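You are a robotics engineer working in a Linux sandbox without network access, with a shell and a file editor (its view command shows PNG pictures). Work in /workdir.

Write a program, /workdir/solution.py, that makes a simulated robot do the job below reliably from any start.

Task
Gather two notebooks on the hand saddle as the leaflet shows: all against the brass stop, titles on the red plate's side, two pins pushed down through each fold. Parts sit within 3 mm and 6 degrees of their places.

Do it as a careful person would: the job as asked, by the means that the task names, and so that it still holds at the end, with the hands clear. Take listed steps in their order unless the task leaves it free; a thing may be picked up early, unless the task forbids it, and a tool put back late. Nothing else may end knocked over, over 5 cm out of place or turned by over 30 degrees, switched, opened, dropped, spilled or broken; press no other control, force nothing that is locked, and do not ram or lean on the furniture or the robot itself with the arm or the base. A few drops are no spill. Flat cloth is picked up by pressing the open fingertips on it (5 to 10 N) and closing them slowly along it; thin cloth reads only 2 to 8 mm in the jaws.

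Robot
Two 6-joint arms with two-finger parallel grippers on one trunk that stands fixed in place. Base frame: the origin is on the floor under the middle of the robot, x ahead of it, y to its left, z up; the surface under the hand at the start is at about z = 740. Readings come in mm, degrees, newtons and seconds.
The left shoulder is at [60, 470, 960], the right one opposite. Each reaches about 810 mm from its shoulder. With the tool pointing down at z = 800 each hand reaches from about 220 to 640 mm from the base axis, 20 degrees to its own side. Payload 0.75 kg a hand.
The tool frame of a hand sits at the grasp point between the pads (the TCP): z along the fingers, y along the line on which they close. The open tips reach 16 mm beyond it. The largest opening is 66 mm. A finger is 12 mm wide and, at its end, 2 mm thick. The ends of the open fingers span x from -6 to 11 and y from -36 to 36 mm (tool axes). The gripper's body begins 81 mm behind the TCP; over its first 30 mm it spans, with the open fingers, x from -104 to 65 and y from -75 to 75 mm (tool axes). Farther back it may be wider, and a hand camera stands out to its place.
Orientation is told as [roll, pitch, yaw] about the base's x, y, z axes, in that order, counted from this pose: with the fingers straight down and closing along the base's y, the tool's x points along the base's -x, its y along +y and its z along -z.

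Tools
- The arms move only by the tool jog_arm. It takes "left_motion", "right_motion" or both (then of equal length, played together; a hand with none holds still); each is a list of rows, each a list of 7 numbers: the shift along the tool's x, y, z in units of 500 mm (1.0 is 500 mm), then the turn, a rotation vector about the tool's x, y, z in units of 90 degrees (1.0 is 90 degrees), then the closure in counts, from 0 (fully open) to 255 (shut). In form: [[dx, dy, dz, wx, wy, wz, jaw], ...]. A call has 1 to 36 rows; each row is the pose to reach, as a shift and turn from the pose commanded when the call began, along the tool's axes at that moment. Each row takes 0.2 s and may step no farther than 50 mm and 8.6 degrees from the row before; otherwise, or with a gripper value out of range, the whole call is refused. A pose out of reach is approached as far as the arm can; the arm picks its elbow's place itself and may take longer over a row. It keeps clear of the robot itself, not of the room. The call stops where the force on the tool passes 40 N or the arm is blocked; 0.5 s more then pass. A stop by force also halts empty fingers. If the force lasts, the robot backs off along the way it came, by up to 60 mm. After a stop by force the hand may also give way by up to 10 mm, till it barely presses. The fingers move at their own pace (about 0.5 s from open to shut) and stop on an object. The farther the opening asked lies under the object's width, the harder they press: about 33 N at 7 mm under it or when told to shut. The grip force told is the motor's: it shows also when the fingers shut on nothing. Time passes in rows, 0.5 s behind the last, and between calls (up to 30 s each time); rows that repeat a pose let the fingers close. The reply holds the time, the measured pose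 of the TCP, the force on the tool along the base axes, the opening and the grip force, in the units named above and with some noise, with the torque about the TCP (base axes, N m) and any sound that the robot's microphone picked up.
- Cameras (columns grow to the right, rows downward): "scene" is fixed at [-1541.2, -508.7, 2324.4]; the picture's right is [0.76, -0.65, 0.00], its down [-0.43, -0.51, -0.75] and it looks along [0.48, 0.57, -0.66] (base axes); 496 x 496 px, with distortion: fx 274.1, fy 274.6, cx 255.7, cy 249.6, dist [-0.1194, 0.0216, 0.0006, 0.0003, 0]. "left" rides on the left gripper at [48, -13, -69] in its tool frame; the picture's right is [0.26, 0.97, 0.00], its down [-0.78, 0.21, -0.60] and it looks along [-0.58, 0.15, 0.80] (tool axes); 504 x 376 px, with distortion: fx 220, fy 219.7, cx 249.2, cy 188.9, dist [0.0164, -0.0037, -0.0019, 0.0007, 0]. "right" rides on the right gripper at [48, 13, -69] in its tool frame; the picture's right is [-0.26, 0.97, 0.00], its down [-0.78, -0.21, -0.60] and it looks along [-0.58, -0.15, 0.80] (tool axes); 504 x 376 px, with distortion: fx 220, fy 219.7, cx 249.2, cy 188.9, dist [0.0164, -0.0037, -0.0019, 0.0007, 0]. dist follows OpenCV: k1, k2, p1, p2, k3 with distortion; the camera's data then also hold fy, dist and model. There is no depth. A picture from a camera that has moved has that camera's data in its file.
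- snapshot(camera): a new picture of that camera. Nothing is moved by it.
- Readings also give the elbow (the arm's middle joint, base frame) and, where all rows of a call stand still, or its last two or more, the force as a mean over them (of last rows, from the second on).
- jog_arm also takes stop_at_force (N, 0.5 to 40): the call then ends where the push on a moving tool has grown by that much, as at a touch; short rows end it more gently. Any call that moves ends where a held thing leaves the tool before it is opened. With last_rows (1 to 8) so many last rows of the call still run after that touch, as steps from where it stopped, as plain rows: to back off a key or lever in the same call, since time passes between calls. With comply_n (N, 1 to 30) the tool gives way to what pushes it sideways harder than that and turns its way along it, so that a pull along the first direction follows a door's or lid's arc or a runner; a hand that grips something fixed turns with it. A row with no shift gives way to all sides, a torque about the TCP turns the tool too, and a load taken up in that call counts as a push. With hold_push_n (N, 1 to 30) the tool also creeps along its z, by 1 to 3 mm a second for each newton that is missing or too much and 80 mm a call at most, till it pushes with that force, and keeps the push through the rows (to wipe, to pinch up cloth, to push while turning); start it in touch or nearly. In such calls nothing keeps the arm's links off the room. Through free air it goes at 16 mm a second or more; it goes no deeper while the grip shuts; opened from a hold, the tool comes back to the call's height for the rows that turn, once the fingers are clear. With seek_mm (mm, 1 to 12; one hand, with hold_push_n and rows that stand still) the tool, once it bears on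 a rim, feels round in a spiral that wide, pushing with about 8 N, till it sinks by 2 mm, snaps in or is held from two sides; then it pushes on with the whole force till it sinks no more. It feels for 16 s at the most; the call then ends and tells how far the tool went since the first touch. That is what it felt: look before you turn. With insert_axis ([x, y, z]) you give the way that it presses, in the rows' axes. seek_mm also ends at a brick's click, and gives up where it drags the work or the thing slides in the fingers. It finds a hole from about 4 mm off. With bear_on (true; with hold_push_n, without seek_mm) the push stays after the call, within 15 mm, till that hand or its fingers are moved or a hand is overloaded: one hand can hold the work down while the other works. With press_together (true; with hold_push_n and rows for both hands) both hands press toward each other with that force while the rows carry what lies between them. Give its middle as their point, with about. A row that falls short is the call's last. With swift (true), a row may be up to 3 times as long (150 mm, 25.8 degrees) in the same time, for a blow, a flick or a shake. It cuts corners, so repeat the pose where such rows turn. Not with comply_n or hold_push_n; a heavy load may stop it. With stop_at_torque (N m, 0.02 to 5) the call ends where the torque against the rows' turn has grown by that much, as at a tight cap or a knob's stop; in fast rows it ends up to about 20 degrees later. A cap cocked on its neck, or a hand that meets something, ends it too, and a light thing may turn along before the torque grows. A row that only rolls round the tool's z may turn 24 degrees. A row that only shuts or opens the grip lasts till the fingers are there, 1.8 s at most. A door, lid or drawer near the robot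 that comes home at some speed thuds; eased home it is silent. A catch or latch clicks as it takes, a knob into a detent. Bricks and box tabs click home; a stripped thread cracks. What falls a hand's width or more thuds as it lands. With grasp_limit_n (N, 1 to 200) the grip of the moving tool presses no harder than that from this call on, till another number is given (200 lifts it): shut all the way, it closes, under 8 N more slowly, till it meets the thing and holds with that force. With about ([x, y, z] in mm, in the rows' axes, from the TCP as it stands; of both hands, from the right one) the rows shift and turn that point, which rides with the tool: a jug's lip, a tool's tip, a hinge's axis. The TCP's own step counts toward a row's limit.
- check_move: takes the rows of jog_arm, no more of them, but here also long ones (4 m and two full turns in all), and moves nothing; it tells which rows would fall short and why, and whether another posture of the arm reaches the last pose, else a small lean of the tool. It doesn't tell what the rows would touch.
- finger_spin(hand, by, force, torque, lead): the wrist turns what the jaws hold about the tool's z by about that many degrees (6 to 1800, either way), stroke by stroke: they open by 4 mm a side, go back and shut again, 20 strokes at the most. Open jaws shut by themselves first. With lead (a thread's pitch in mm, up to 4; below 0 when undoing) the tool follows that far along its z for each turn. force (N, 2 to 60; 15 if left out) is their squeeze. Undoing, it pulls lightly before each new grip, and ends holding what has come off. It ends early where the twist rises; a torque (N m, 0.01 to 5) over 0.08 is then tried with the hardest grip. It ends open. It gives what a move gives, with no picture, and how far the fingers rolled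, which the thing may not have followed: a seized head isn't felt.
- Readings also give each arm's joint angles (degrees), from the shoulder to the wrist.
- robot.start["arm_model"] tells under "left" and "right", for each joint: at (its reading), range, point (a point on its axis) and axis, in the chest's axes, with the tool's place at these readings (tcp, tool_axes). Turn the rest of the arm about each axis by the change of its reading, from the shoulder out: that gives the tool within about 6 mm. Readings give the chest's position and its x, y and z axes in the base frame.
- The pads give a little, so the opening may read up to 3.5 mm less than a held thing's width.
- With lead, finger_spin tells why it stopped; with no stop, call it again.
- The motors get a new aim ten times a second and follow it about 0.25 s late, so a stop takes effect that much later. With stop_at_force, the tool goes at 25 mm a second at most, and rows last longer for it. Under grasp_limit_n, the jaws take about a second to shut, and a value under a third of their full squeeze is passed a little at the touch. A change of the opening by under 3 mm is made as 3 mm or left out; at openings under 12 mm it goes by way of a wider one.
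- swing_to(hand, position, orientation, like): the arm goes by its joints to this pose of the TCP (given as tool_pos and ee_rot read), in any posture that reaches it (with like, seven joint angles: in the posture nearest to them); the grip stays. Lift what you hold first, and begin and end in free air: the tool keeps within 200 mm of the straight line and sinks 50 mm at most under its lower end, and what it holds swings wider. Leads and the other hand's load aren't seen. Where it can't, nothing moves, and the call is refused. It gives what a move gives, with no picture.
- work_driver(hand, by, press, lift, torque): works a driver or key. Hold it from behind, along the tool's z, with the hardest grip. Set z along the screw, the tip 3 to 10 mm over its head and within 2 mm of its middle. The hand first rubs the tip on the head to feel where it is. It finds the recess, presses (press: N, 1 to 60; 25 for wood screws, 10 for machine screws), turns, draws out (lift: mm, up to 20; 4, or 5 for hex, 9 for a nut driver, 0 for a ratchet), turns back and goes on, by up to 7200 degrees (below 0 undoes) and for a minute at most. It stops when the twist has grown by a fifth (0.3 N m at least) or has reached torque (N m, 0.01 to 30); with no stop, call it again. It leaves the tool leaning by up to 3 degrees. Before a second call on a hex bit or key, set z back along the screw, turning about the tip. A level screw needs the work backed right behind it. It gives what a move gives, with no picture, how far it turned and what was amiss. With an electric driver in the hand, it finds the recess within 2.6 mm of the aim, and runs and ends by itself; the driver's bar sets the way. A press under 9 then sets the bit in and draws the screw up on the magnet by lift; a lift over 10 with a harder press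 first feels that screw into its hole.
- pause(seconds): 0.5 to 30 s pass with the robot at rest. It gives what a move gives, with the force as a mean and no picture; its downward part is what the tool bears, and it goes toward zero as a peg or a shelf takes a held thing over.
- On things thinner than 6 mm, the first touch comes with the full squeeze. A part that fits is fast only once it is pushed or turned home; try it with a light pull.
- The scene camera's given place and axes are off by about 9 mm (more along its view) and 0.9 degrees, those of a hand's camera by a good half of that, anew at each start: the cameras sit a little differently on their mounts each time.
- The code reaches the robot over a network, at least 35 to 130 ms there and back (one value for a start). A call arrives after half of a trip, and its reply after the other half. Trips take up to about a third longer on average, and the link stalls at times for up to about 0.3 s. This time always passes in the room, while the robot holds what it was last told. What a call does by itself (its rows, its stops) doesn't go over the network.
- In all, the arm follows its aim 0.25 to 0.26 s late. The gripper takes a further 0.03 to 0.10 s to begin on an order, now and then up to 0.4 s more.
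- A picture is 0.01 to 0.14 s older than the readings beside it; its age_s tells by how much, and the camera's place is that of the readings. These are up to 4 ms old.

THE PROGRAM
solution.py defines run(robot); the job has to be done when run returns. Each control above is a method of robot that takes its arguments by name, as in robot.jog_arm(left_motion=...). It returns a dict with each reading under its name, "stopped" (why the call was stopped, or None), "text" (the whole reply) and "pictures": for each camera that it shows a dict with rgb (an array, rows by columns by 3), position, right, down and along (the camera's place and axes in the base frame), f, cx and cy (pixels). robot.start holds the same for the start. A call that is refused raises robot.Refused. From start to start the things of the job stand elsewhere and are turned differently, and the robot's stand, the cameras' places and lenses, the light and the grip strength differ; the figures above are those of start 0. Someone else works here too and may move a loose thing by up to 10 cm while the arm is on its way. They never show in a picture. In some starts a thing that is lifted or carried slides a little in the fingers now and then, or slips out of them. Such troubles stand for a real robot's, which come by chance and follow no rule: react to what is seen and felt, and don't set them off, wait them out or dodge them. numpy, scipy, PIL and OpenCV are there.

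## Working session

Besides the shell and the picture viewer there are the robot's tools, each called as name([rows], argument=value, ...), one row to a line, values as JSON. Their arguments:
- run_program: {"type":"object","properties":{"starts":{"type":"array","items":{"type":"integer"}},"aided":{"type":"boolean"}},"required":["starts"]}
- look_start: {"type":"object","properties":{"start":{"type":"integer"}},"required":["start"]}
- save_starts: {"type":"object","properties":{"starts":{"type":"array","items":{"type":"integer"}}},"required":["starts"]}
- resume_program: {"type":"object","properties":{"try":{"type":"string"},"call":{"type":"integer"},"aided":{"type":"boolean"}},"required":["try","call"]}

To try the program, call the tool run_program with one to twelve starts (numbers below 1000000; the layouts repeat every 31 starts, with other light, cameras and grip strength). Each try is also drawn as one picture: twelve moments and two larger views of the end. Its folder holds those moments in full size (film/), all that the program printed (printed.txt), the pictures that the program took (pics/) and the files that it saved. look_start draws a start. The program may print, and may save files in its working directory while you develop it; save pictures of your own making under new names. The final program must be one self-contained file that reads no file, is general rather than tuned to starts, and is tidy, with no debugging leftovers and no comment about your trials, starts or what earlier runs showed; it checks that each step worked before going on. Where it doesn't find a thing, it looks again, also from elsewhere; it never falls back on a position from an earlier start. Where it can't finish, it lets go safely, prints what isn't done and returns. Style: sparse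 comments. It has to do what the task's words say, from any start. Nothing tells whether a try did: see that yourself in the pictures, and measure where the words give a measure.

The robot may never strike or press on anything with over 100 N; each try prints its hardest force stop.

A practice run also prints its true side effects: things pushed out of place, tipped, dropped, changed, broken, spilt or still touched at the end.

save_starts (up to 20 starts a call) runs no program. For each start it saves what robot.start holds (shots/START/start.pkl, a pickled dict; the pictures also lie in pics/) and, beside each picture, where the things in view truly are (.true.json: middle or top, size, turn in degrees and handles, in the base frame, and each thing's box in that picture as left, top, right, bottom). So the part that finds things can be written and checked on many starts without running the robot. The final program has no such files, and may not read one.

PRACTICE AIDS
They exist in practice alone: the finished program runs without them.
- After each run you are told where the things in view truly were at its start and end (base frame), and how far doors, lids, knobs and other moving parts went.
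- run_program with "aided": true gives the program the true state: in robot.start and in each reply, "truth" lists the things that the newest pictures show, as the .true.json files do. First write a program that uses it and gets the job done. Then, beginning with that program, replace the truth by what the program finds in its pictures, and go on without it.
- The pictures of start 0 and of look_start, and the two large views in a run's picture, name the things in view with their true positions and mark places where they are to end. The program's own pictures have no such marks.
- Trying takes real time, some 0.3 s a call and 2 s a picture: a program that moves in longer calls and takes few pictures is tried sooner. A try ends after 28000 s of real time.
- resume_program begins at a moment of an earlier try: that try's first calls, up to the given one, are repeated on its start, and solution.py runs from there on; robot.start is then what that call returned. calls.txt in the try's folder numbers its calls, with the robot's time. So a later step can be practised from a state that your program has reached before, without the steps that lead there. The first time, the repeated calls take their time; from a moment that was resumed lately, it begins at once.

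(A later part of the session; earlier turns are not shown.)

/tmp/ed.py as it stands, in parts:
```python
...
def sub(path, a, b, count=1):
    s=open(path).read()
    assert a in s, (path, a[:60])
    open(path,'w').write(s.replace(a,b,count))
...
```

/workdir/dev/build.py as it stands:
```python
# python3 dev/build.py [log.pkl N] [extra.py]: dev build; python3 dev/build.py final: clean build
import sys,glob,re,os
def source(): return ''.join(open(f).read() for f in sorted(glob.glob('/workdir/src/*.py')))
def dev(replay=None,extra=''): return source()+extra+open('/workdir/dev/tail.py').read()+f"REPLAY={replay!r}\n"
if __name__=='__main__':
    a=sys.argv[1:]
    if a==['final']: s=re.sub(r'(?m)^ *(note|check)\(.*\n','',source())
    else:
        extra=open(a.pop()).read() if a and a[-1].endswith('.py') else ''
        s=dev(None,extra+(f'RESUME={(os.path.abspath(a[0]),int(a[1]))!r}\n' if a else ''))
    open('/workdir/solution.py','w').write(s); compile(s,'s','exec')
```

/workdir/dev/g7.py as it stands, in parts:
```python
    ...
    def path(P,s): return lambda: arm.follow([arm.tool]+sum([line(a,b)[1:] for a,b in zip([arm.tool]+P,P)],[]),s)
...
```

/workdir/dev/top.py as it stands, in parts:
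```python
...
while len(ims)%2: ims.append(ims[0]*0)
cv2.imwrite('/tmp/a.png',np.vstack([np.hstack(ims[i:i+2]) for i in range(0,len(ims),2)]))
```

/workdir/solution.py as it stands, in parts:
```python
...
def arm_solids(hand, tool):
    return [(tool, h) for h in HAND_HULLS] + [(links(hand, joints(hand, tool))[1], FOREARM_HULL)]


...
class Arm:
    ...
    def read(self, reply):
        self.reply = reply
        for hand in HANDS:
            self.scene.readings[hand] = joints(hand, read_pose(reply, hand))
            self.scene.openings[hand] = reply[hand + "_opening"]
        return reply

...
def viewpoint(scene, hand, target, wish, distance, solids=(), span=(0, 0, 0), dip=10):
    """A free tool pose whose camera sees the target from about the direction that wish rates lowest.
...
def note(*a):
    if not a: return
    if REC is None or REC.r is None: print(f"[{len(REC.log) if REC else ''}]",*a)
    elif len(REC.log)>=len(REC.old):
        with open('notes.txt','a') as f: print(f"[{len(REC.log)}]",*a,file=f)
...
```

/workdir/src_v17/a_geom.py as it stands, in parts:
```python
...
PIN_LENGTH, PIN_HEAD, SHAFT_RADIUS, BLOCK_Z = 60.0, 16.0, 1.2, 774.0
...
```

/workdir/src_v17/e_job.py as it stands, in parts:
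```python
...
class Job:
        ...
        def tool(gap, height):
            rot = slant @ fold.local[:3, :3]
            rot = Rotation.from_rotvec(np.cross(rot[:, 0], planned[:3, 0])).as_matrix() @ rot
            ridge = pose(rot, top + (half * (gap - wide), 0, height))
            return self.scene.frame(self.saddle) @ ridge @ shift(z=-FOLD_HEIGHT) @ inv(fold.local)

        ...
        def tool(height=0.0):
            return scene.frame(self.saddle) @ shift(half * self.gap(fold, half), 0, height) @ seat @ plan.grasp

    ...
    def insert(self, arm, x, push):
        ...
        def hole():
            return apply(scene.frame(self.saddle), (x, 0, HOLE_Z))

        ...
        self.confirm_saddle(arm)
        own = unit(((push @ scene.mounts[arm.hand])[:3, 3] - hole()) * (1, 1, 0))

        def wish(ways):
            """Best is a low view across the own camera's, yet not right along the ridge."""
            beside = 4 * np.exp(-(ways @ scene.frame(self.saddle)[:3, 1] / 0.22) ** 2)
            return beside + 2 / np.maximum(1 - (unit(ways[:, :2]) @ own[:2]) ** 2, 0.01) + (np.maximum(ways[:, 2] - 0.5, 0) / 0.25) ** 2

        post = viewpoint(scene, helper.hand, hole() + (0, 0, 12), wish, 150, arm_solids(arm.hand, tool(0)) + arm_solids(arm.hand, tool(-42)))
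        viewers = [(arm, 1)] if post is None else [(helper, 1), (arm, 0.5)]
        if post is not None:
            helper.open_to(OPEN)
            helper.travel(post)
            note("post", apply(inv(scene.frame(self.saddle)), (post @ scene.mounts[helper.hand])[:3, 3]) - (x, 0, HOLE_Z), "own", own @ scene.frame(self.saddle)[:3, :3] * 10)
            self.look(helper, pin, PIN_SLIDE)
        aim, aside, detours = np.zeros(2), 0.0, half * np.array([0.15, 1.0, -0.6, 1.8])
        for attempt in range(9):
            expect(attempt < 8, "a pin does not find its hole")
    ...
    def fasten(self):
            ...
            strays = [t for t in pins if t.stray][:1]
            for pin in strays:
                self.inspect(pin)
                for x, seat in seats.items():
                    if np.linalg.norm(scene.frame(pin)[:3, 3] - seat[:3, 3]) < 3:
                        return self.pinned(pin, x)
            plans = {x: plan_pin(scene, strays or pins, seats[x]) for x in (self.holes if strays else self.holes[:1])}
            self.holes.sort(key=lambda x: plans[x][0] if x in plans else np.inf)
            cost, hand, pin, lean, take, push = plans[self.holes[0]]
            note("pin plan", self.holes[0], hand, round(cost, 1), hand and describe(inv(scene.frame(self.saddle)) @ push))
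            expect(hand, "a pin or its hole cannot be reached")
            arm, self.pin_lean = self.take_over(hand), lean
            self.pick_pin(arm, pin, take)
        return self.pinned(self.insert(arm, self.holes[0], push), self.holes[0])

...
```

```bash
cd /workdir && python3 dev/s.py 058 | cut -c150-700; cat runs/058_start2*/printed.txt; python3 dev/build.py final && wc solution.py && grep -n "note\|check(\|traceback\|truerr\|describe\|odd(" solution.py; (python3 -m pyflakes solution.py 2>&1 | head -20); awk 'length>140' solution.py | wc -l; grep -n "#" solution.py | cut -c1-170
```

```text
in fingers!$|318 bL4 ~18s|357 pR6>|375 pL5 pass7 ~7s|413 tL5>|430 tR4 ~3s !465 teal cover is not where it was!$$s|518 PL0|564 PL2|602 PL0|640 PR0 END678 cpu166 :: GOOD 7 bad
 PL0|486 PR0|523 PL0 MISS MISS END606 cpu81 :: GOOD 11 bad
4....|248 yR14 ~3(20.3/19.9)s|288 bR14 ~6s|325 bL5 ~6(26.6/29.4)s|358 pR4>|376 pL4s|410 tL16>|426 tR14 ~6(20.7/19.9)s|459 PL0|494 PL3 MISS MISS MISS MISS MISS MISS MISS MISS !707 a pin does not find its hole!$ !750 no pin is to be seen!$|771 PL0|823 PR4 MISS MISS MISS END954 cpu242 :: GOOD 8 bad
GOOD 7 bad 
GOOD 11 bad 
GOOD 8 bad 
  2327  14281 117012 solution.py
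1:"""Gathers two notebooks on the hand saddle and pins them through their folds.
python3.13: No module named pyflakes
1
24:REACH, STEADY_REACH = 598.0, 587.0  # from shoulder to wrist; a straighter arm wanders
49:# ---------------------------------------------------------------- geometry
201:# ---------------------------------------------------------------- shapes
299:# ---------------------------------------------------------------- pictures
465:# ---------------------------------------------------------------- the scene
482:    # joint zeros, sag under load, the shoulder's place, the tool's place, and a rest that changes with the posture
837:# ---------------------------------------------------------------- finding things
1017:# ---------------------------------------------------------------- moving
1327:# ---------------------------------------------------------------- choosing grasps
1331:AIRBORNE = 14.0  # the cost of carrying a fold high up by its spine, from where it may drop
1526:PUSH_MARGIN = 24.0  # reach kept in hand for setting a pin upright
1595:# ---------------------------------------------------------------- the job
1603:SPINE, DRAG_WIDTH = 4.1, 10.0  # openings that tell a good hold
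1604:SNUG = 2.3  # the widest gap between a fold and the stop
1608:# Doubts about a pose: three turns, then three shifts.
1677:    # ------------------------------------------------------------ finding
1788:    # ------------------------------------------------------------ folds
1967:        for lead in (11, 21, 31):  # the soft arm trails its command
2051:    # ------------------------------------------------------------ pins
2202:            # A pin that has got into the cover's hole was held up by a lower fold.
2249:    # ------------------------------------------------------------ the whole
```

```bash
cd /workdir && cat > /tmp/unused.py <<'EOF'
import ast,collections,re
s=open('/workdir/solution.py').read(); t=ast.parse(s)
words=collections.Counter(re.findall(r'[A-Za-z_]\w*',s))
defs=[]
for n in ast.walk(t):
    if isinstance(n,(ast.FunctionDef,ast.ClassDef)): defs.append(n.name)
    if isinstance(n,ast.Name) and isinstance(n.ctx,ast.Store): defs.append(n.id)
    if isinstance(n,ast.Attribute) and isinstance(n.ctx,ast.Store): defs.append(n.attr)
    if isinstance(n,(ast.Import,ast.ImportFrom)): defs+= [a.asname or a.name for a in n.names]
    if isinstance(n,ast.arg): defs.append(n.arg)
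print('once:',sorted({d for d in defs if words[d]==1}))
# unused locals
for f in ast.walk(t):
    if isinstance(f,ast.FunctionDef):
        st={n.id for n in ast.walk(f) if isinstance(n,ast.Name) and isinstance(n.ctx,ast.Store)}|{a.arg for a in f.args.args}
        ld={n.id for n in ast.walk(f) if isinstance(n,ast.Name) and isinstance(n.ctx,ast.Load)}
        u=st-ld-{'_','self'}
        if u: print(f.name,u)
at_s={n.attr for n in ast.walk(t) if isinstance(n,ast.Attribute) and isinstance(n.ctx,ast.Store)}
at_l={n.attr for n in ast.walk(t) if isinstance(n,ast.Attribute) and isinstance(n.ctx,ast.Load)}
print('attrs never read',at_s-at_l)
import builtins
ld={n.id for n in ast.walk(t) if isinstance(n,ast.Name) and isinstance(n.ctx,ast.Load)}
print('undefined',ld-set(defs)-set(dir(builtins))-{n.name for n in ast.walk(t) if isinstance(n,ast.ExceptHandler)})
fd={n.name for n in ast.walk(t) if isinstance(n,ast.FunctionDef)}
print('functions never used',{f for f in fd if f not in ld|at_l and not f.startswith('__')})
top={x.id for n in t.body if isinstance(n,ast.Assign) for tg in n.targets for x in ast.walk(tg) if isinstance(x,ast.Name)}
print('constants never used',top-ld)
EOF
python3 /tmp/unused.py; sed -n 1,40p solution.py
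```

```text
once: ['BLOCK_Z', '__repr__']
fasten {'cost'}
attrs never read set()
undefined set()
functions never used set()
constants never used {'BLOCK_Z'}
"""Gathers two notebooks on the hand saddle and pins them through their folds.

Lengths are in mm and angles in degrees. The hand cameras fit edge models of the
things; one filter keeps their poses together with the errors of both arms.
"""
import copy
import itertools
from collections import namedtuple
from contextlib import suppress

import cv2
import numpy as np
from scipy.ndimage import gaussian_filter1d
from scipy.optimize import least_squares, linear_sum_assignment
from scipy.spatial import ConvexHull
from scipy.spatial.transform import Rotation

HANDS = ("left", "right")
SIDE = {"left": 1, "right": -1}
TABLE_Z, BOARD_Z = 740.0, 752.0
UPPER_ARM, FOREARM, HAND_LENGTH = np.array([59.55, 0, 300]), 300.0, 199.75
TIP = np.array([3.2, 0, 16])
OPEN = 66.0
REACH, STEADY_REACH = 598.0, 587.0  # from shoulder to wrist; a straighter arm wanders
JOINT_LOW, JOINT_HIGH = np.array([-175, -104, 2, -175, 0, -175]), np.array([175, 70, 178, 175, 126, 175])

FOLDS = ("section", "cover")
FOLD_LENGTH, FOLD_HEIGHT, FOLD_HOLE = 140.0, 86.0, 35.0
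RIDGE_Z, STOP_HALF = 122.4, 4.0
SEAT_HEIGHTS = (41.0, 45.0, 49.0, 53.0)
HOLE_Z, PIN_SEAT_Z = SEAT_HEIGHTS[-1] + FOLD_HEIGHT, 157.0
PIN_LENGTH, PIN_HEAD, SHAFT_RADIUS, BLOCK_Z = 60.0, 16.0, 1.2, 774.0
SLOPE = np.tan(np.radians(20))


class Trouble(Exception):
    """A step did not work and may be tried again."""


class Impasse(Exception):
```

```bash
cd /workdir && cat > /tmp/ed2.py <<'EOF'
import sys,glob; sys.path.insert(0,'/workdir/dev')
from ed import *
E='/workdir/src/e_job.py'; A='/workdir/src/a_geom.py'
sub(A,'PIN_LENGTH, PIN_HEAD, SHAFT_RADIUS, BLOCK_Z = 60.0, 16.0, 1.2, 774.0','PIN_LENGTH, PIN_HEAD, SHAFT_RADIUS = 60.0, 16.0, 1.2')
sub(E,'cost, hand, pin, lean, take, push = plans[self.holes[0]]','_, hand, pin, lean, take, push = plans[self.holes[0]]')
sub(E,'note("pin plan", self.holes[0], hand, round(cost, 1),','note("pin plan", self.holes[0], hand, round(plans[self.holes[0]][0], 1),')
sub(E,'''        post = viewpoint(scene, helper.hand, hole() + (0, 0, 12), wish, 150, arm_solids(arm.hand, tool(0)) + arm_solids(arm.hand, tool(-42)))
''','''        swept = arm_solids(arm.hand, tool(0)) + arm_solids(arm.hand, tool(-42))
        post = viewpoint(scene, helper.hand, hole() + (0, 0, 12), wish, 150, swept)
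''')
EOF
python3 /tmp/ed2.py && python3 dev/build.py final && python3 /tmp/unused.py && awk 'length>136 {print NR": "length}' solution.py; grep -n -i "run \|trial\|start [0-9]\|layout\|debug\|open(" solution.py | head; rm -rf src_v17 && cp -r src src_v17 && cp solution.py final_v17.py; ls -ld --time-style=full-iso runs/058_start2*/printed.txt
```

```text
once: ['__repr__']
attrs never read set()
undefined set()
functions never used set()
constants never used set()
1508: 140
604:                run = np.r_[0, np.cumsum(np.linalg.norm(np.diff(pixels[inside], axis=0), axis=1))]
1231:        run = np.r_[0, np.cumsum([max(np.linalg.norm(s[3:]) / 26, np.linalg.norm(s[:3]) / 6.5) + 1e-6 for s in steps])]
-rw-r--r-- 1 agent agent 12 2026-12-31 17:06:09.515127051 +0000 runs/058_start210/printed.txt
-rw-r--r-- 1 agent agent 13 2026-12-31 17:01:17.363119664 +0000 runs/058_start211/printed.txt
-rw-r--r-- 1 agent agent 12 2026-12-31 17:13:05.375137567 +0000 runs/058_start222/printed.txt
```

run_program(starts=[300,301,302,303,304,305,306,307,308,309])

```text
start 300: the program ran to its end; ended at 849 s after 506 calls; force stops 0; side effects: none; picture: runs/059_start300/film.png
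truly, at the start (base frame, mm): gathering saddle middle [527.0, -24.0, 824.0], turned -93.0 degrees; white folded section middle [358.0, 305.0, 795.0], turned 51.0 degrees; white folded section middle [605.0, -253.0, 795.0], turned 173.0 degrees; yellow folded section middle [354.0, -166.0, 795.0], turned -93.0 degrees; yellow folded section middle [581.0, 311.0, 795.0], turned -85.0 degrees; blue folded section middle [481.0, 268.0, 795.0], turned -93.0 degrees; blue folded section middle [363.0, -329.0, 795.0], turned 78.0 degrees; teal folded cover middle [369.0, 134.0, 795.0], turned -93.0 degrees; purple folded cover middle [533.0, -393.0, 795.0], turned -123.0 degrees; red register pin middle [342.0, 9.0, 782.0], turned -93.0 degrees; red register pin middle [340.0, -41.0, 782.0], turned -93.0 degrees; red register pin middle [397.0, 6.0, 782.0], turned -93.0 degrees; red register pin middle [395.0, -44.0, 782.0], turned -93.0 degrees; gathering board middle [467.0, -21.0, 757.0], turned -93.0 degrees
truly, at the end (base frame, mm): gathering saddle middle [527.0, -24.0, 824.0], turned -93.0 degrees; white folded section middle [531.0, 50.0, 836.0], turned 87.0 degrees; white folded section middle [523.0, -98.0, 836.0], turned -93.0 degrees; yellow folded section middle [523.0, -98.0, 840.0], turned 87.0 degrees; yellow folded section middle [531.0, 50.0, 840.0], turned -93.0 degrees; blue folded section middle [531.0, 50.0, 844.0], turned -93.0 degrees; blue folded section middle [523.0, -98.0, 844.0], turned -93.0 degrees; teal folded cover middle [531.0, 50.0, 848.0], turned -93.0 degrees; purple folded cover middle [523.0, -98.0, 848.0], turned -93.0 degrees; red register pin middle [522.0, -133.0, 879.0], turned -114.0 degrees; red register pin middle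 [533.0, 85.0, 879.0], turned -66.0 degrees; red register pin middle [526.0, -63.0, 879.0], turned -127.0 degrees; red register pin middle [530.0, 14.0, 879.0], turned -55.0 degrees; address label middle [519.0, 705.0, 816.0], turned -90.0 degrees
truly, parts that move: brown mailer right inner wall turns from 90 (shut) to 0 (open) degrees: -0 at the start, -0 to -0 on the way, -0 at the end; brown mailer right outer wall turns from 90 (shut) to 0 (open) degrees: -0 at the start, -0 to -0 on the way, -0 at the end; brown mailer right lid wing turns from 90 (shut) to 0 (open) degrees: 0 at the start, 0 to 0 on the way, 0 at the end

start 301: the program ran to its end; ended at 906 s after 553 calls; force stops 1, the hardest at 45 N; side effects: none; picture: runs/059_start301/film.png
truly, at the start (base frame, mm): gathering saddle middle [511.0, 68.0, 824.0], turned -89.0 degrees; white folded section middle [334.0, 435.0, 795.0], turned -92.0 degrees; white folded section middle [589.0, -226.0, 795.0], turned -48.0 degrees; yellow folded section middle [332.0, -82.0, 795.0], turned 68.0 degrees; yellow folded section middle [589.0, 366.0, 795.0], turned -157.0 degrees; blue folded section middle [434.0, 447.0, 795.0], turned 83.0 degrees; blue folded section middle [361.0, -275.0, 795.0], turned 77.0 degrees; teal folded cover middle [349.0, 207.0, 795.0], turned 107.0 degrees; purple folded cover middle [456.0, -223.0, 795.0], turned -89.0 degrees; red register pin middle [325.0, 89.0, 782.0], turned -89.0 degrees; red register pin middle [325.0, 39.0, 782.0], turned -89.0 degrees; red register pin middle [380.0, 90.0, 782.0], turned -89.0 degrees; red register pin middle [380.0, 40.0, 782.0], turned -89.0 degrees; gathering board middle [451.0, 67.0, 757.0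], turned -89.0 degrees
truly, at the end (base frame, mm): gathering saddle middle [512.0, 67.0, 824.0], turned -89.0 degrees; white folded section middle [511.0, 141.0, 836.0], turned -89.0 degrees; white folded section middle [513.0, -7.0, 836.0], turned -89.0 degrees; yellow folded section middle [513.0, -7.0, 840.0], turned 91.0 degrees; yellow folded section middle [511.0, 142.0, 840.0], turned 91.0 degrees; blue folded section middle [511.0, 142.0, 844.0], turned -89.0 degrees; blue folded section middle [513.0, -7.0, 844.0], turned 91.0 degrees; teal folded cover middle [511.0, 142.0, 848.0], turned -89.0 degrees; purple folded cover middle [513.0, -7.0, 848.0], turned -89.0 degrees; red register pin middle [514.0, -41.0, 879.0], turned -117.0 degrees; red register pin middle [511.0, 107.0, 879.0], turned -68.0 degrees; red register pin middle [511.0, 177.0, 879.0], turned -69.0 degrees; red register pin middle [513.0, 28.0, 879.0], turned -58.0 degrees; address label middle [519.0, 705.0, 816.0], turned -90.0 degrees
truly, parts that move: brown mailer right inner wall turns from 90 (shut) to 0 (open) degrees: -0 at the start, -0 to -0 on the way, -0 at the end; brown mailer right outer wall turns from 90 (shut) to 0 (open) degrees: -0 at the start, -0 to -0 on the way, -0 at the end; brown mailer right front ear turns from 90 (shut) to 0 (open) degrees: -0 at the start, -0 to -0 on the way, -0 at the end

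start 302: the program ran to its end; ended at 990 s after 565 calls; force stops 0; side effects: none; picture: runs/059_start302/film.png
truly, at the start (base frame, mm): gathering saddle middle [567.0, 68.0, 824.0], turned -86.0 degrees; white folded section middle [338.0, 384.0, 788.0], turned 89.0 degrees; white folded section middle [609.0, -180.0, 795.0], turned -86.0 degrees; yellow folded section middle [413.0, -93.0, 795.0], turned -86.0 degrees; yellow folded section middle [633.0, 311.0, 795.0], turned -156.0 degrees; blue folded section middle [517.0, 438.0, 795.0], turned -23.0 degrees; blue folded section middle [425.0, -263.0, 795.0], turned -86.0 degrees; teal folded cover middle [376.0, 196.0, 795.0], turned 140.0 degrees; purple folded cover middle [528.0, -226.0, 795.0], turned -86.0 degrees; red register pin middle [380.0, 79.0, 782.0], turned -86.0 degrees; red register pin middle [383.0, 29.0, 782.0], turned -86.0 degrees; red register pin middle [435.0, 82.0, 782.0], turned -86.0 degrees; gathering board middle [507.0, 64.0, 757.0], turned -86.0 degrees
truly, at the end (base frame, mm): gathering saddle middle [567.0, 68.0, 824.0], turned -86.0 degrees; white folded section middle [562.0, 142.0, 836.0], turned 94.0 degrees; white folded section middle [573.0, -6.0, 836.0], turned -86.0 degrees; yellow folded section middle [573.0, -6.0, 840.0], turned -86.0 degrees; yellow folded section middle [562.0, 142.0, 840.0], turned 94.0 degrees; blue folded section middle [562.0, 142.0, 844.0], turned -86.0 degrees; blue folded section middle [573.0, -6.0, 844.0], turned -86.0 degrees; teal folded cover middle [562.0, 142.0, 848.0], turned -86.0 degrees; purple folded cover middle [585.0, -197.0, 822.0], turned 3.0 degrees; red register pin middle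 [380.0, 79.0, 782.0], turned -86.0 degrees; red register pin middle [384.0, 29.0, 782.0], turned -86.0 degrees; red register pin middle [435.0, 82.0, 782.0], turned -86.0 degrees; red register pin middle [438.0, 33.0, 782.0], turned -86.0 degrees
truly, parts that move: brown mailer right inner wall turns from 90 (shut) to 0 (open) degrees: -0 at the start, -0 to -0 on the way, -0 at the end; brown mailer right front ear turns from 90 (shut) to 0 (open) degrees: -0 at the start, -0 to -0 on the way, -0 at the end; brown mailer right outer wall turns from 90 (shut) to 0 (open) degrees: -0 at the start, -0 to -0 on the way, -0 at the end; brown mailer right back ear turns from 90 (shut) to 0 (open) degrees: 0 at the start, 0 to 0 on the way, 0 at the end; brown mailer front wall turns from 90 (shut) to 0 (open) degrees: 0 at the start, 0 to 0 on the way, 0 at the end
Not done, as the purple cover is not to be seen standing. Still to place: purple cover, red pin, red pin, red pin, red pin

start 303: the program ran to its end; ended at 1157 s after 658 calls; force stops 0; side effects: none; picture: runs/059_start303/film.png
truly, at the start (base frame, mm): gathering saddle middle [545.0, 62.0, 824.0], turned 66.0 degrees; white folded section middle [317.0, 384.0, 795.0], turned 80.0 degrees; white folded section middle [608.0, -295.0, 795.0], turned -131.0 degrees; yellow folded section middle [357.0, -124.0, 795.0], turned -103.0 degrees; yellow folded section middle [586.0, 354.0, 795.0], turned -103.0 degrees; blue folded section middle [444.0, 332.0, 795.0], turned -88.0 degrees; blue folded section middle [370.0, -257.0, 795.0], turned -173.0 degrees; teal folded cover middle [320.0, 186.0, 795.0], turned 117.0 degrees; purple folded cover middle [477.0, -380.0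, 795.0], turned -80.0 degrees; red register pin middle [335.0, 40.0, 782.0], turned -87.0 degrees; red register pin middle [337.0, -10.0, 782.0], turned -87.0 degrees; red register pin middle [390.0, 43.0, 782.0], turned -87.0 degrees; red register pin middle [392.0, -7.0, 782.0], turned -87.0 degrees; gathering board middle [462.0, 23.0, 757.0], turned -87.0 degrees
truly, at the end (base frame, mm): gathering saddle middle [548.0, 60.0, 824.0], turned 65.0 degrees; white folded section middle [516.0, -7.0, 836.0], turned -115.0 degrees; yellow folded section middle [517.0, -6.0, 840.0], turned -115.0 degrees; blue folded section middle [517.0, -7.0, 844.0], turned 65.0 degrees; teal folded cover middle [517.0, -7.0, 848.0], turned 65.0 degrees; purple folded cover middle [580.0, 127.0, 848.0], turned 65.0 degrees; red register pin middle [531.0, 25.0, 879.0], turned -22.0 degrees; red register pin middle [502.0, -38.0, 879.0], turned -71.0 degrees
truly, parts that move: brown mailer right inner wall turns from 90 (shut) to 0 (open) degrees: -0 at the start, -0 to -0 on the way, -0 at the end; brown mailer right outer wall turns from 90 (shut) to 0 (open) degrees: -0 at the start, -0 to -0 on the way, -0 at the end

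start 304: the program ran to its end; ended at 1084 s after 652 calls; force stops 0; side effects: none; picture: runs/059_start304/film.png
truly, at the start (base frame, mm): gathering saddle middle [509.0, 48.0, 824.0], turned -88.0 degrees; white folded section middle [332.0, 362.0, 795.0], turned -88.0 degrees; white folded section middle [604.0, -312.0, 795.0], turned 43.0 degrees; yellow folded section middle [329.0, -123.0, 795.0], turned -84.0 degrees; yellow folded section middle [607.0, 418.0, 788.0], turned 117.0 degrees; blue folded section middle [481.0, 439.0, 795.0], turned -83.0 degrees; blue folded section middle [356.0, -278.0, 795.0], turned -88.0 degrees; teal folded cover middle [339.0, 192.0, 795.0], turned -88.0 degrees; purple folded cover middle [460.0, -244.0, 795.0], turned -88.0 degrees; red register pin middle [322.0, 65.0, 782.0], turned -88.0 degrees; red register pin middle [324.0, 15.0, 782.0], turned -88.0 degrees; red register pin middle [377.0, 67.0, 782.0], turned -88.0 degrees; red register pin middle [379.0, 17.0, 782.0], turned -88.0 degrees; gathering board middle [449.0, 46.0, 757.0], turned -88.0 degrees
truly, at the end (base frame, mm): gathering saddle middle [510.0, 48.0, 824.0], turned -88.0 degrees; white folded section middle [507.0, 122.0, 836.0], turned -88.0 degrees; white folded section middle [512.0, -26.0, 836.0], turned 92.0 degrees; yellow folded section middle [512.0, -26.0, 840.0], turned 92.0 degrees; yellow folded section middle [507.0, 123.0, 840.0], turned 92.0 degrees; blue folded section middle [507.0, 122.0, 844.0], turned 92.0 degrees; blue folded section middle [512.0, -26.0, 844.0], turned 92.0 degrees; teal folded cover middle [507.0, 122.0, 848.0], turned -88.0 degrees; purple folded cover middle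 [512.0, -26.0, 848.0], turned -88.0 degrees; red register pin middle [511.0, 9.0, 879.0], turned -132.0 degrees; red register pin middle [508.0, 87.0, 879.0], turned -65.0 degrees; red register pin middle [506.0, 157.0, 879.0], turned -80.0 degrees; red register pin middle [514.0, -61.0, 879.0], turned -103.0 degrees; address label middle [519.0, 705.0, 816.0], turned -90.0 degrees
truly, parts that move: brown mailer right inner wall turns from 90 (shut) to 0 (open) degrees: -0 at the start, -0 to -0 on the way, -0 at the end; brown mailer right outer wall turns from 90 (shut) to 0 (open) degrees: -0 at the start, -0 to -0 on the way, -0 at the end; brown mailer right front ear turns from 90 (shut) to 0 (open) degrees: -0 at the start, -0 to -0 on the way, -0 at the end; brown mailer right back ear turns from 90 (shut) to 0 (open) degrees: 0 at the start, 0 to 0 on the way, 0 at the end; brown mailer right lid wing turns from 90 (shut) to 0 (open) degrees: 0 at the start, 0 to 0 on the way, 0 at the end

start 305: the program ran to its end; ended at 1087 s after 610 calls; force stops 0; side effects: none; picture: runs/059_start305/film.png
truly, at the start (base frame, mm): gathering saddle middle [547.0, -29.0, 824.0], turned 80.0 degrees; white folded section middle [382.0, 378.0, 795.0], turned 125.0 degrees; white folded section middle [616.0, -322.0, 795.0], turned -168.0 degrees; yellow folded section middle [352.0, -119.0, 795.0], turned 111.0 degrees; yellow folded section middle [628.0, 288.0, 795.0], turned 1.0 degrees; blue folded section middle [548.0, 400.0, 795.0], turned 160.0 degrees; blue folded section middle [381.0, -312.0, 795.0], turned -91.0 degrees; teal folded cover middle [388.0, 158.0, 795.0], turned -91.0 degrees; purple folded cover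 middle [487.0, -284.0, 795.0], turned -91.0 degrees; red register pin middle [365.0, 32.0, 782.0], turned -91.0 degrees; red register pin middle [364.0, -18.0, 782.0], turned -91.0 degrees; red register pin middle [420.0, 31.0, 782.0], turned -91.0 degrees; red register pin middle [419.0, -19.0, 782.0], turned -91.0 degrees; gathering board middle [491.0, 6.0, 757.0], turned -91.0 degrees
truly, at the end (base frame, mm): gathering saddle middle [548.0, -29.0, 824.0], turned 80.0 degrees; white folded section middle [561.0, 44.0, 836.0], turned 80.0 degrees; white folded section middle [535.0, -102.0, 836.0], turned -100.0 degrees; yellow folded section middle [535.0, -102.0, 840.0], turned -100.0 degrees; yellow folded section middle [561.0, 44.0, 840.0], turned -100.0 degrees; blue folded section middle [561.0, 44.0, 844.0], turned 80.0 degrees; blue folded section middle [535.0, -102.0, 844.0], turned 80.0 degrees; teal folded cover middle [535.0, -102.0, 848.0], turned 80.0 degrees; purple folded cover middle [561.0, 44.0, 848.0], turned 80.0 degrees; red register pin middle [541.0, -67.0, 879.0], turned -130.0 degrees; red register pin middle [530.0, -136.0, 879.0], turned -110.0 degrees; red register pin middle [555.0, 9.0, 879.0], turned -50.0 degrees; red register pin middle [567.0, 79.0, 879.0], turned -62.0 degrees; address label middle [569.0, 655.0, 816.0], turned -90.0 degrees
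truly, parts that move: brown mailer right inner wall turns from 90 (shut) to 0 (open) degrees: -0 at the start, -0 to -0 on the way, -0 at the end; brown mailer right front ear turns from 90 (shut) to 0 (open) degrees: -0 at the start, -0 to -0 on the way, -0 at the end; brown mailer right outer wall turns from 90 (shut) to 0 (open) degrees: -0 at the start, -0 to -0 on the way, -0 at the end; brown mailer right back ear turns from 90 (shut) to 0 (open) degrees: 0 at the start, 0 to 0 on the way, 0 at the end; brown mailer front wall turns from 90 (shut) to 0 (open) degrees: 0 at the start, 0 to 0 on the way, 0 at the end; brown mailer right lid wing turns from 90 (shut) to 0 (open) degrees: 0 at the start, 0 to 0 on the way, 0 at the end

start 306: the program ran to its end; ended at 1010 s after 612 calls; force stops 0; side effects: none; picture: runs/059_start306/film.png
truly, at the start (base frame, mm): gathering saddle middle [518.0, 49.0, 824.0], turned -94.0 degrees; white folded section middle [365.0, 331.0, 795.0], turned -100.0 degrees; white folded section middle [545.0, -243.0, 795.0], turned -94.0 degrees; yellow folded section middle [333.0, -83.0, 795.0], turned -160.0 degrees; yellow folded section middle [606.0, 327.0, 795.0], turned 110.0 degrees; blue folded section middle [477.0, 343.0, 795.0], turned -94.0 degrees; blue folded section middle [333.0, -259.0, 795.0], turned -94.0 degrees; teal folded cover middle [380.0, 180.0, 795.0], turned 179.0 degrees; purple folded cover middle [440.0, -236.0, 795.0], turned -94.0 degrees; red register pin middle [334.0, 85.0, 782.0], turned -94.0 degrees; red register pin middle [331.0, 35.0, 782.0], turned -94.0 degrees; red register pin middle [389.0, 82.0, 782.0], turned -94.0 degrees; red register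 pin middle [386.0, 32.0, 782.0], turned -94.0 degrees; gathering board middle [458.0, 53.0, 757.0], turned -94.0 degrees
truly, at the end (base frame, mm): gathering saddle middle [519.0, 49.0, 824.0], turned -94.0 degrees; white folded section middle [524.0, 123.0, 836.0], turned -94.0 degrees; white folded section middle [514.0, -25.0, 836.0], turned -94.0 degrees; yellow folded section middle [514.0, -25.0, 840.0], turned -94.0 degrees; yellow folded section middle [524.0, 123.0, 840.0], turned 86.0 degrees; blue folded section middle [524.0, 123.0, 844.0], turned -94.0 degrees; blue folded section middle [514.0, -25.0, 844.0], turned 86.0 degrees; teal folded cover middle [524.0, 124.0, 848.0], turned -94.0 degrees; purple folded cover middle [514.0, -25.0, 848.0], turned -94.0 degrees; red register pin middle [512.0, -59.0, 879.0], turned -106.0 degrees; red register pin middle [522.0, 89.0, 879.0], turned -55.0 degrees; red register pin middle [526.0, 159.0, 879.0], turned -80.0 degrees; red register pin middle [516.0, 11.0, 879.0], turned -140.0 degrees; address label middle [519.0, 705.0, 816.0], turned -90.0 degrees
truly, parts that move: brown mailer right inner wall turns from 90 (shut) to 0 (open) degrees: -0 at the start, -0 to -0 on the way, -0 at the end; brown mailer right outer wall turns from 90 (shut) to 0 (open) degrees: -0 at the start, -0 to -0 on the way, -0 at the end; brown mailer right front ear turns from 90 (shut) to 0 (open) degrees: -0 at the start, -0 to -0 on the way, -0 at the end; brown mailer right back ear turns from 90 (shut) to 0 (open) degrees: 0 at the start, 0 to 0 on the way, 0 at the end; brown mailer right lid wing turns from 90 (shut) to 0 (open) degrees: 0 at the start, 0 to 0 on the way, 0 at the end

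start 307: the program ran to its end; ended at 959 s after 578 calls; force stops 0; side effects: none; picture: runs/059_start307/film.png
truly, at the start (base frame, mm): gathering saddle middle [501.0, -20.0, 824.0], turned -90.0 degrees; white folded section middle [335.0, 347.0, 795.0], turned 78.0 degrees; white folded section middle [566.0, -312.0, 795.0], turned 159.0 degrees; yellow folded section middle [352.0, -119.0, 795.0], turned 172.0 degrees; yellow folded section middle [620.0, 285.0, 793.0], turned -51.0 degrees; blue folded section middle [441.0, 270.0, 795.0], turned -90.0 degrees; blue folded section middle [336.0, -340.0, 795.0], turned -90.0 degrees; teal folded cover middle [333.0, 99.0, 795.0], turned -127.0 degrees; purple folded cover middle [441.0, -310.0, 795.0], turned -90.0 degrees; red register pin middle [315.0, 4.0, 782.0], turned -90.0 degrees; red register pin middle [315.0, -46.0, 782.0], turned -90.0 degrees; red register pin middle [370.0, 4.0, 782.0], turned -90.0 degrees; red register pin middle [370.0, -46.0, 782.0], turned -90.0 degrees; gathering board middle [441.0, -20.0, 757.0], turned -90.0 degrees
truly, at the end (base frame, mm): gathering saddle middle [502.0, -20.0, 824.0], turned -90.0 degrees; white folded section middle [502.0, 54.0, 836.0], turned -90.0 degrees; white folded section middle [502.0, -94.0, 836.0], turned 90.0 degrees; yellow folded section middle [502.0, -94.0, 840.0], turned -90.0 degrees; yellow folded section middle [502.0, 54.0, 840.0], turned -90.0 degrees; blue folded section middle [502.0, 54.0, 844.0], turned -90.0 degrees; blue folded section middle [502.0, -94.0, 844.0], turned 90.0 degrees; teal folded cover middle [502.0, 54.0, 848.0], turned -90.0 degrees; purple folded cover middle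 [502.0, -94.0, 848.0], turned -90.0 degrees; red register pin middle [502.0, -129.0, 879.0], turned -118.0 degrees; red register pin middle [502.0, 89.0, 879.0], turned -68.0 degrees; red register pin middle [502.0, -59.0, 879.0], turned -121.0 degrees; red register pin middle [502.0, 19.0, 879.0], turned -71.0 degrees; address label middle [519.0, 655.0, 816.0], turned -90.0 degrees; brown mailer right inner wall middle [404.0, 694.0, 741.0], turned to -0.0 degrees (shut 90.0, open 0.0)
truly, parts that move: brown mailer right inner wall turns from 90 (shut) to 0 (open) degrees: -0 at the start, -0 to -0 on the way, -0 at the end; brown mailer right wall top turns from 90 (shut) to 0 (open) degrees: -0 at the start, -0 to -0 on the way, -0 at the end; brown mailer right back ear turns from 90 (shut) to 0 (open) degrees: 0 at the start, 0 to 0 on the way, 0 at the end; brown mailer right outer wall turns from 90 (shut) to 0 (open) degrees: -0 at the start, -0 to -0 on the way, -0 at the end

start 308: the program ran to its end; ended at 887 s after 518 calls; force stops 0; side effects: none; picture: runs/059_start308/film.png
truly, at the start (base frame, mm): gathering saddle middle [519.0, 15.0, 824.0], turned -88.0 degrees; white folded section middle [342.0, 328.0, 795.0], turned -88.0 degrees; white folded section middle [589.0, -315.0, 795.0], turned 106.0 degrees; yellow folded section middle [367.0, -134.0, 795.0], turned -167.0 degrees; yellow folded section middle [620.0, 365.0, 794.0], turned -14.0 degrees; blue folded section middle [433.0, 346.0, 795.0], turned 98.0 degrees; blue folded section middle [371.0, -362.0, 795.0], turned -105.0 degrees; teal folded cover middle [338.0, 137.0, 795.0], turned -1.0 degrees; purple folded cover middle [471.0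, -277.0, 795.0], turned -88.0 degrees; red register pin middle [333.0, 32.0, 782.0], turned -88.0 degrees; red register pin middle [335.0, -18.0, 782.0], turned -88.0 degrees; red register pin middle [388.0, 34.0, 782.0], turned -88.0 degrees; red register pin middle [390.0, -16.0, 782.0], turned -88.0 degrees; gathering board middle [460.0, 13.0, 757.0], turned -88.0 degrees
truly, at the end (base frame, mm): gathering saddle middle [520.0, 16.0, 824.0], turned -88.0 degrees; white folded section middle [517.0, 90.0, 836.0], turned -88.0 degrees; white folded section middle [523.0, -58.0, 836.0], turned 92.0 degrees; yellow folded section middle [523.0, -58.0, 840.0], turned -88.0 degrees; yellow folded section middle [517.0, 90.0, 840.0], turned -88.0 degrees; blue folded section middle [517.0, 90.0, 844.0], turned 92.0 degrees; blue folded section middle [523.0, -58.0, 844.0], turned 92.0 degrees; teal folded cover middle [517.0, 90.0, 848.0], turned -88.0 degrees; purple folded cover middle [523.0, -58.0, 848.0], turned -88.0 degrees; red register pin middle [525.0, -93.0, 879.0], turned -114.0 degrees; red register pin middle [516.0, 124.0, 879.0], turned -65.0 degrees; red register pin middle [522.0, -23.0, 879.0], turned -113.0 degrees; red register pin middle [518.0, 55.0, 879.0], turned -54.0 degrees; address label middle [519.0, 705.0, 816.0], turned -90.0 degrees
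truly, parts that move: brown mailer right inner wall turns from 90 (shut) to 0 (open) degrees: -0 at the start, -0 to -0 on the way, -0 at the end; brown mailer right outer wall turns from 90 (shut) to 0 (open) degrees: -0 at the start, -0 to -0 on the way, -0 at the end; brown mailer right lid wing turns from 90 (shut) to 0 (open) degrees: 0 at the start, 0 to 0 on the way, 0 at the end

start 309: the program ran to its end; ended at 1130 s after 647 calls; force stops 0; side effects: none; picture: runs/059_start309/film.png
truly, at the start (base frame, mm): gathering saddle middle [522.0, 12.0, 824.0], turned -91.0 degrees; white folded section middle [352.0, 419.0, 795.0], turned 82.0 degrees; white folded section middle [593.0, -316.0, 795.0], turned -54.0 degrees; yellow folded section middle [340.0, -120.0, 795.0], turned -105.0 degrees; yellow folded section middle [590.0, 245.0, 795.0], turned -179.0 degrees; blue folded section middle [468.0, 303.0, 795.0], turned -91.0 degrees; blue folded section middle [327.0, -319.0, 795.0], turned -99.0 degrees; teal folded cover middle [331.0, 158.0, 795.0], turned 64.0 degrees; purple folded cover middle [447.0, -255.0, 795.0], turned 95.0 degrees; red register pin middle [336.0, 40.0, 782.0], turned -91.0 degrees; red register pin middle [335.0, -10.0, 782.0], turned -91.0 degrees; red register pin middle [391.0, 39.0, 782.0], turned -91.0 degrees; red register pin middle [390.0, -11.0, 782.0], turned -91.0 degrees; gathering board middle [462.0, 14.0, 757.0], turned -91.0 degrees
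truly, at the end (base frame, mm): gathering saddle middle [522.0, 12.0, 824.0], turned -91.0 degrees; white folded section middle [524.0, 87.0, 836.0], turned 89.0 degrees; white folded section middle [521.0, -62.0, 836.0], turned -91.0 degrees; yellow folded section middle [521.0, -62.0, 840.0], turned -91.0 degrees; yellow folded section middle [524.0, 86.0, 840.0], turned -91.0 degrees; blue folded section middle [524.0, 86.0, 844.0], turned -91.0 degrees; blue folded section middle [521.0, -62.0, 844.0], turned 89.0 degrees; teal folded cover middle [524.0, 86.0, 848.0], turned -91.0 degrees; purple folded cover middle [521.0, -62.0, 848.0], turned -91.0 degrees; red register pin middle [520.0, -97.0, 879.0], turned -113.0 degrees; red register pin middle [525.0, 121.0, 879.0], turned -71.0 degrees; red register pin middle [522.0, -27.0, 879.0], turned -110.0 degrees; red register pin middle [524.0, 51.0, 879.0], turned -66.0 degrees; address label middle [519.0, 705.0, 816.0], turned -90.0 degrees
truly, parts that move: brown mailer right inner wall turns from 90 (shut) to 0 (open) degrees: -0 at the start, -0 to -0 on the way, -0 at the end; brown mailer right outer wall turns from 90 (shut) to 0 (open) degrees: -0 at the start, -0 to -0 on the way, -0 at the end; brown mailer right front ear turns from 90 (shut) to 0 (open) degrees: -0 at the start, -0 to -0 on the way, -0 at the end; brown mailer right back ear turns from 90 (shut) to 0 (open) degrees: 0 at the start, 0 to 0 on the way, 0 at the end; brown mailer right lid wing turns from 90 (shut) to 0 (open) degrees: 0 at the start, 0 to 0 on the way, 0 at the end
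```

```bash
cd /workdir; ls runs/059_start303/ runs/059_start303/film; ls runs/059_start303/pics | tail -12; tail -12 runs/059_start303/calls.txt | cut -c1-200; ls -l --time-style=full-iso runs/059_start3*/printed.txt; ls runs/059_start302/pics | tail -50 | tr '\n' ' '
```

```text
runs/059_start303/:
calls.txt
film
film.png
pics
printed.txt
solution.py

runs/059_start303/film:
00_0s.png
01_61s.png
02_91s.png
03_132s.png
04_167s.png
05_266s.png
06_360s.png
07_495s.png
08_614s.png
09_869s.png
10_1019s.png
11_1157s.png
695_right.json
695_right.png
697_left.json
697_left.png
698_right.json
698_right.png
701_left.json
701_left.png
702_right.json
702_right.png
705_right.json
705_right.png
647 1133.1 s snapshot
648 1135.0 s jog_arm
649 1137.8 s jog_arm
650 1137.9 s snapshot
651 1138.0 s snapshot
652 1139.5 s jog_arm
653 1141.3 s jog_arm
654 1141.3 s snapshot
655 1142.8 s jog_arm
656 1150.7 s jog_arm
657 1152.5 s jog_arm
658 1156.5 s jog_arm
-rw-r--r-- 1 agent agent   0 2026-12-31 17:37:40.446262451 +0000 runs/059_start300/printed.txt
-rw-r--r-- 1 agent agent   0 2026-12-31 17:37:30.809505600 +0000 runs/059_start301/printed.txt
-rw-r--r-- 1 agent agent 123 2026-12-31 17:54:59.175201135 +0000 runs/059_start302/printed.txt
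-rw-r--r-- 1 agent agent   0 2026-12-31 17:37:30.393766759 +0000 runs/059_start303/printed.txt
-rw-r--r-- 1 agent agent   0 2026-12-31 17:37:30.103589626 +0000 runs/059_start304/printed.txt
-rw-r--r-- 1 agent agent   0 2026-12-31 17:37:51.163175139 +0000 runs/059_start305/printed.txt
-rw-r--r-- 1 agent agent   0 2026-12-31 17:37:42.149744020 +0000 runs/059_start306/printed.txt
-rw-r--r-- 1 agent agent   0 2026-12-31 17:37:29.542100690 +0000 runs/059_start307/printed.txt
-rw-r--r-- 1 agent agent   0 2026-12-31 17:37:51.587175150 +0000 runs/059_start308/printed.txt
-rw-r--r-- 1 agent agent   0 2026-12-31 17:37:41.991234535 +0000 runs/059_start309/printed.txt
559_right.json 559_right.png 562_left.json 562_left.png 564_left.json 564_left.png 566_left.json 566_left.png 568_left.json 568_left.png 571_right.json 571_right.png 573_right.json 573_right.png 575_right.json 575_right.png 577_right.json 577_right.png 581_left.json 581_left.png 583_left.json 583_left.png 585_left.json 585_left.png 587_left.json 587_left.png 590_right.json 590_right.png 592_right.json 592_right.png 594_right.json 594_right.png 596_right.json 596_right.png 599_left.json 599_left.png 601_left.json 601_left.png 603_left.json 603_left.png 605_left.json 605_left.png 608_right.json 608_right.png 610_right.json 610_right.png 612_right.json 612_right.png 614_right.json 614_right.png 
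```

View /workdir/runs/059_start303/film.png

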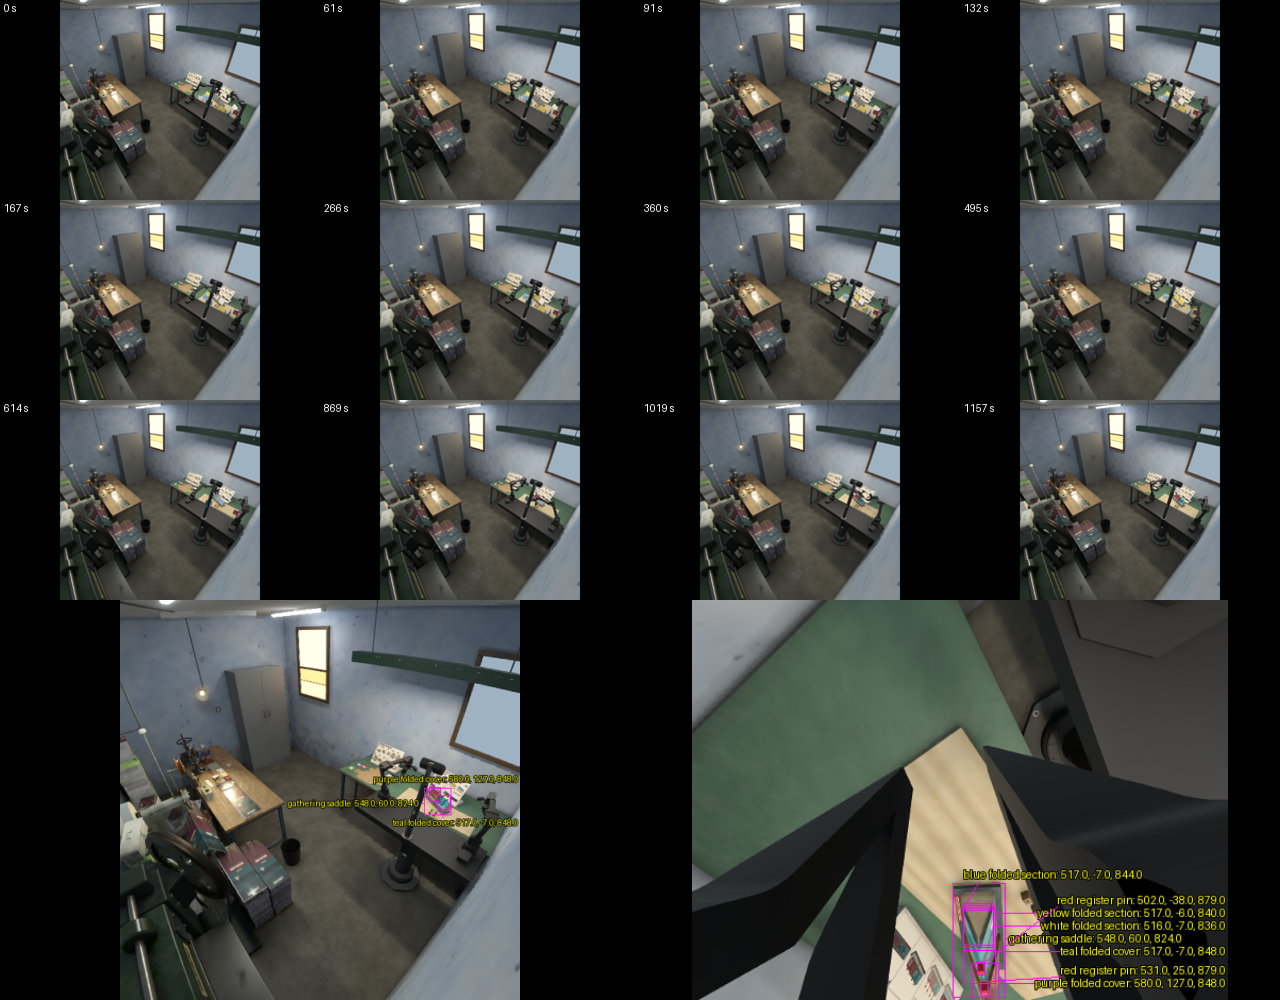

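```bash
cd /workdir && cat > dev/last.py <<'EOF'
import sys,glob,cv2,numpy as np
# python3 dev/last.py dir cols scale n1 n2 ...   (picture numbers; negative = from the end)
d,cols,sc=sys.argv[1],int(sys.argv[2]),float(sys.argv[3]); F=sorted(glob.glob(d+'/pics/*.png'),key=lambda f:int(f.split('/')[-1].split('_')[0]))
num=lambda f:int(f.split('/')[-1].split('_')[0])
P=[]
for a in sys.argv[4:]:
    if ':' in a:
        lo,hi=map(int,a.split(':')); P+=[f for f in F if lo<=num(f)<=hi]
    else: P.append(F[int(a)] if int(a)<0 else min(F,key=lambda f:abs(num(f)-int(a))))
I=[]
for f in P:
    im=cv2.resize(cv2.imread(f),(int(504*sc),int(376*sc)),interpolation=cv2.INTER_AREA if sc<1 else cv2.INTER_CUBIC); cv2.putText(im,f.split('/')[-1][:-4],(4,14),0,.5,(0,255,255),1); I.append(im)
I+=[I[0]*0]*(-len(I)%cols)
cv2.imwrite('/tmp/a.png',np.vstack([np.hstack(I[i:i+cols]) for i in range(0,len(I),cols)]))
EOF
python3 dev/last.py runs/059_start303 2 1.3 -6 -5 -3 -1
```

```text
(no output)
```

View /tmp/a.png

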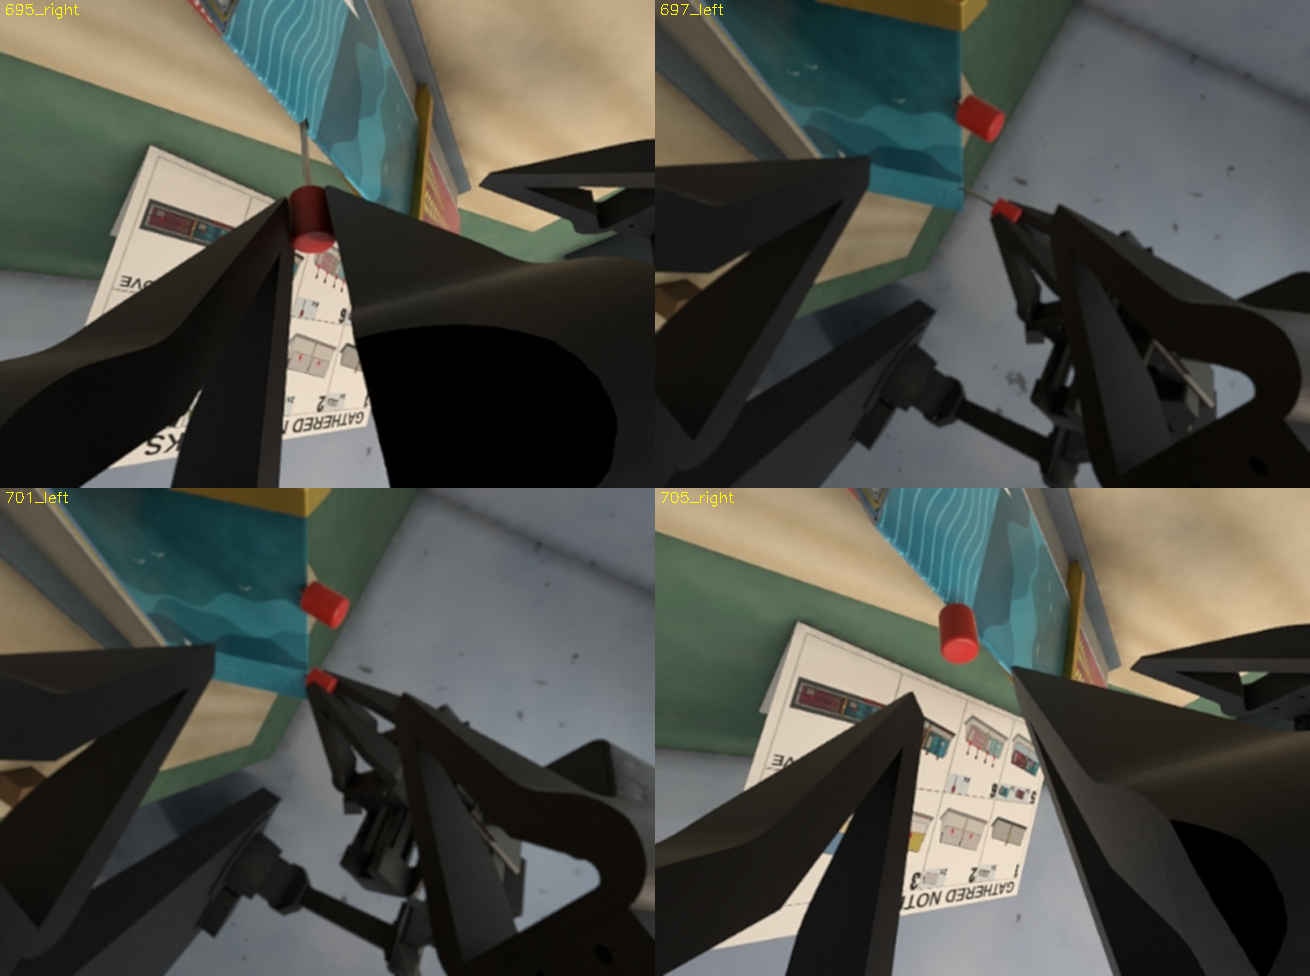

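```bash
cd /workdir && python3 dev/last.py runs/059_start303 5 0.6 640:672
```

```text
(no output)
```

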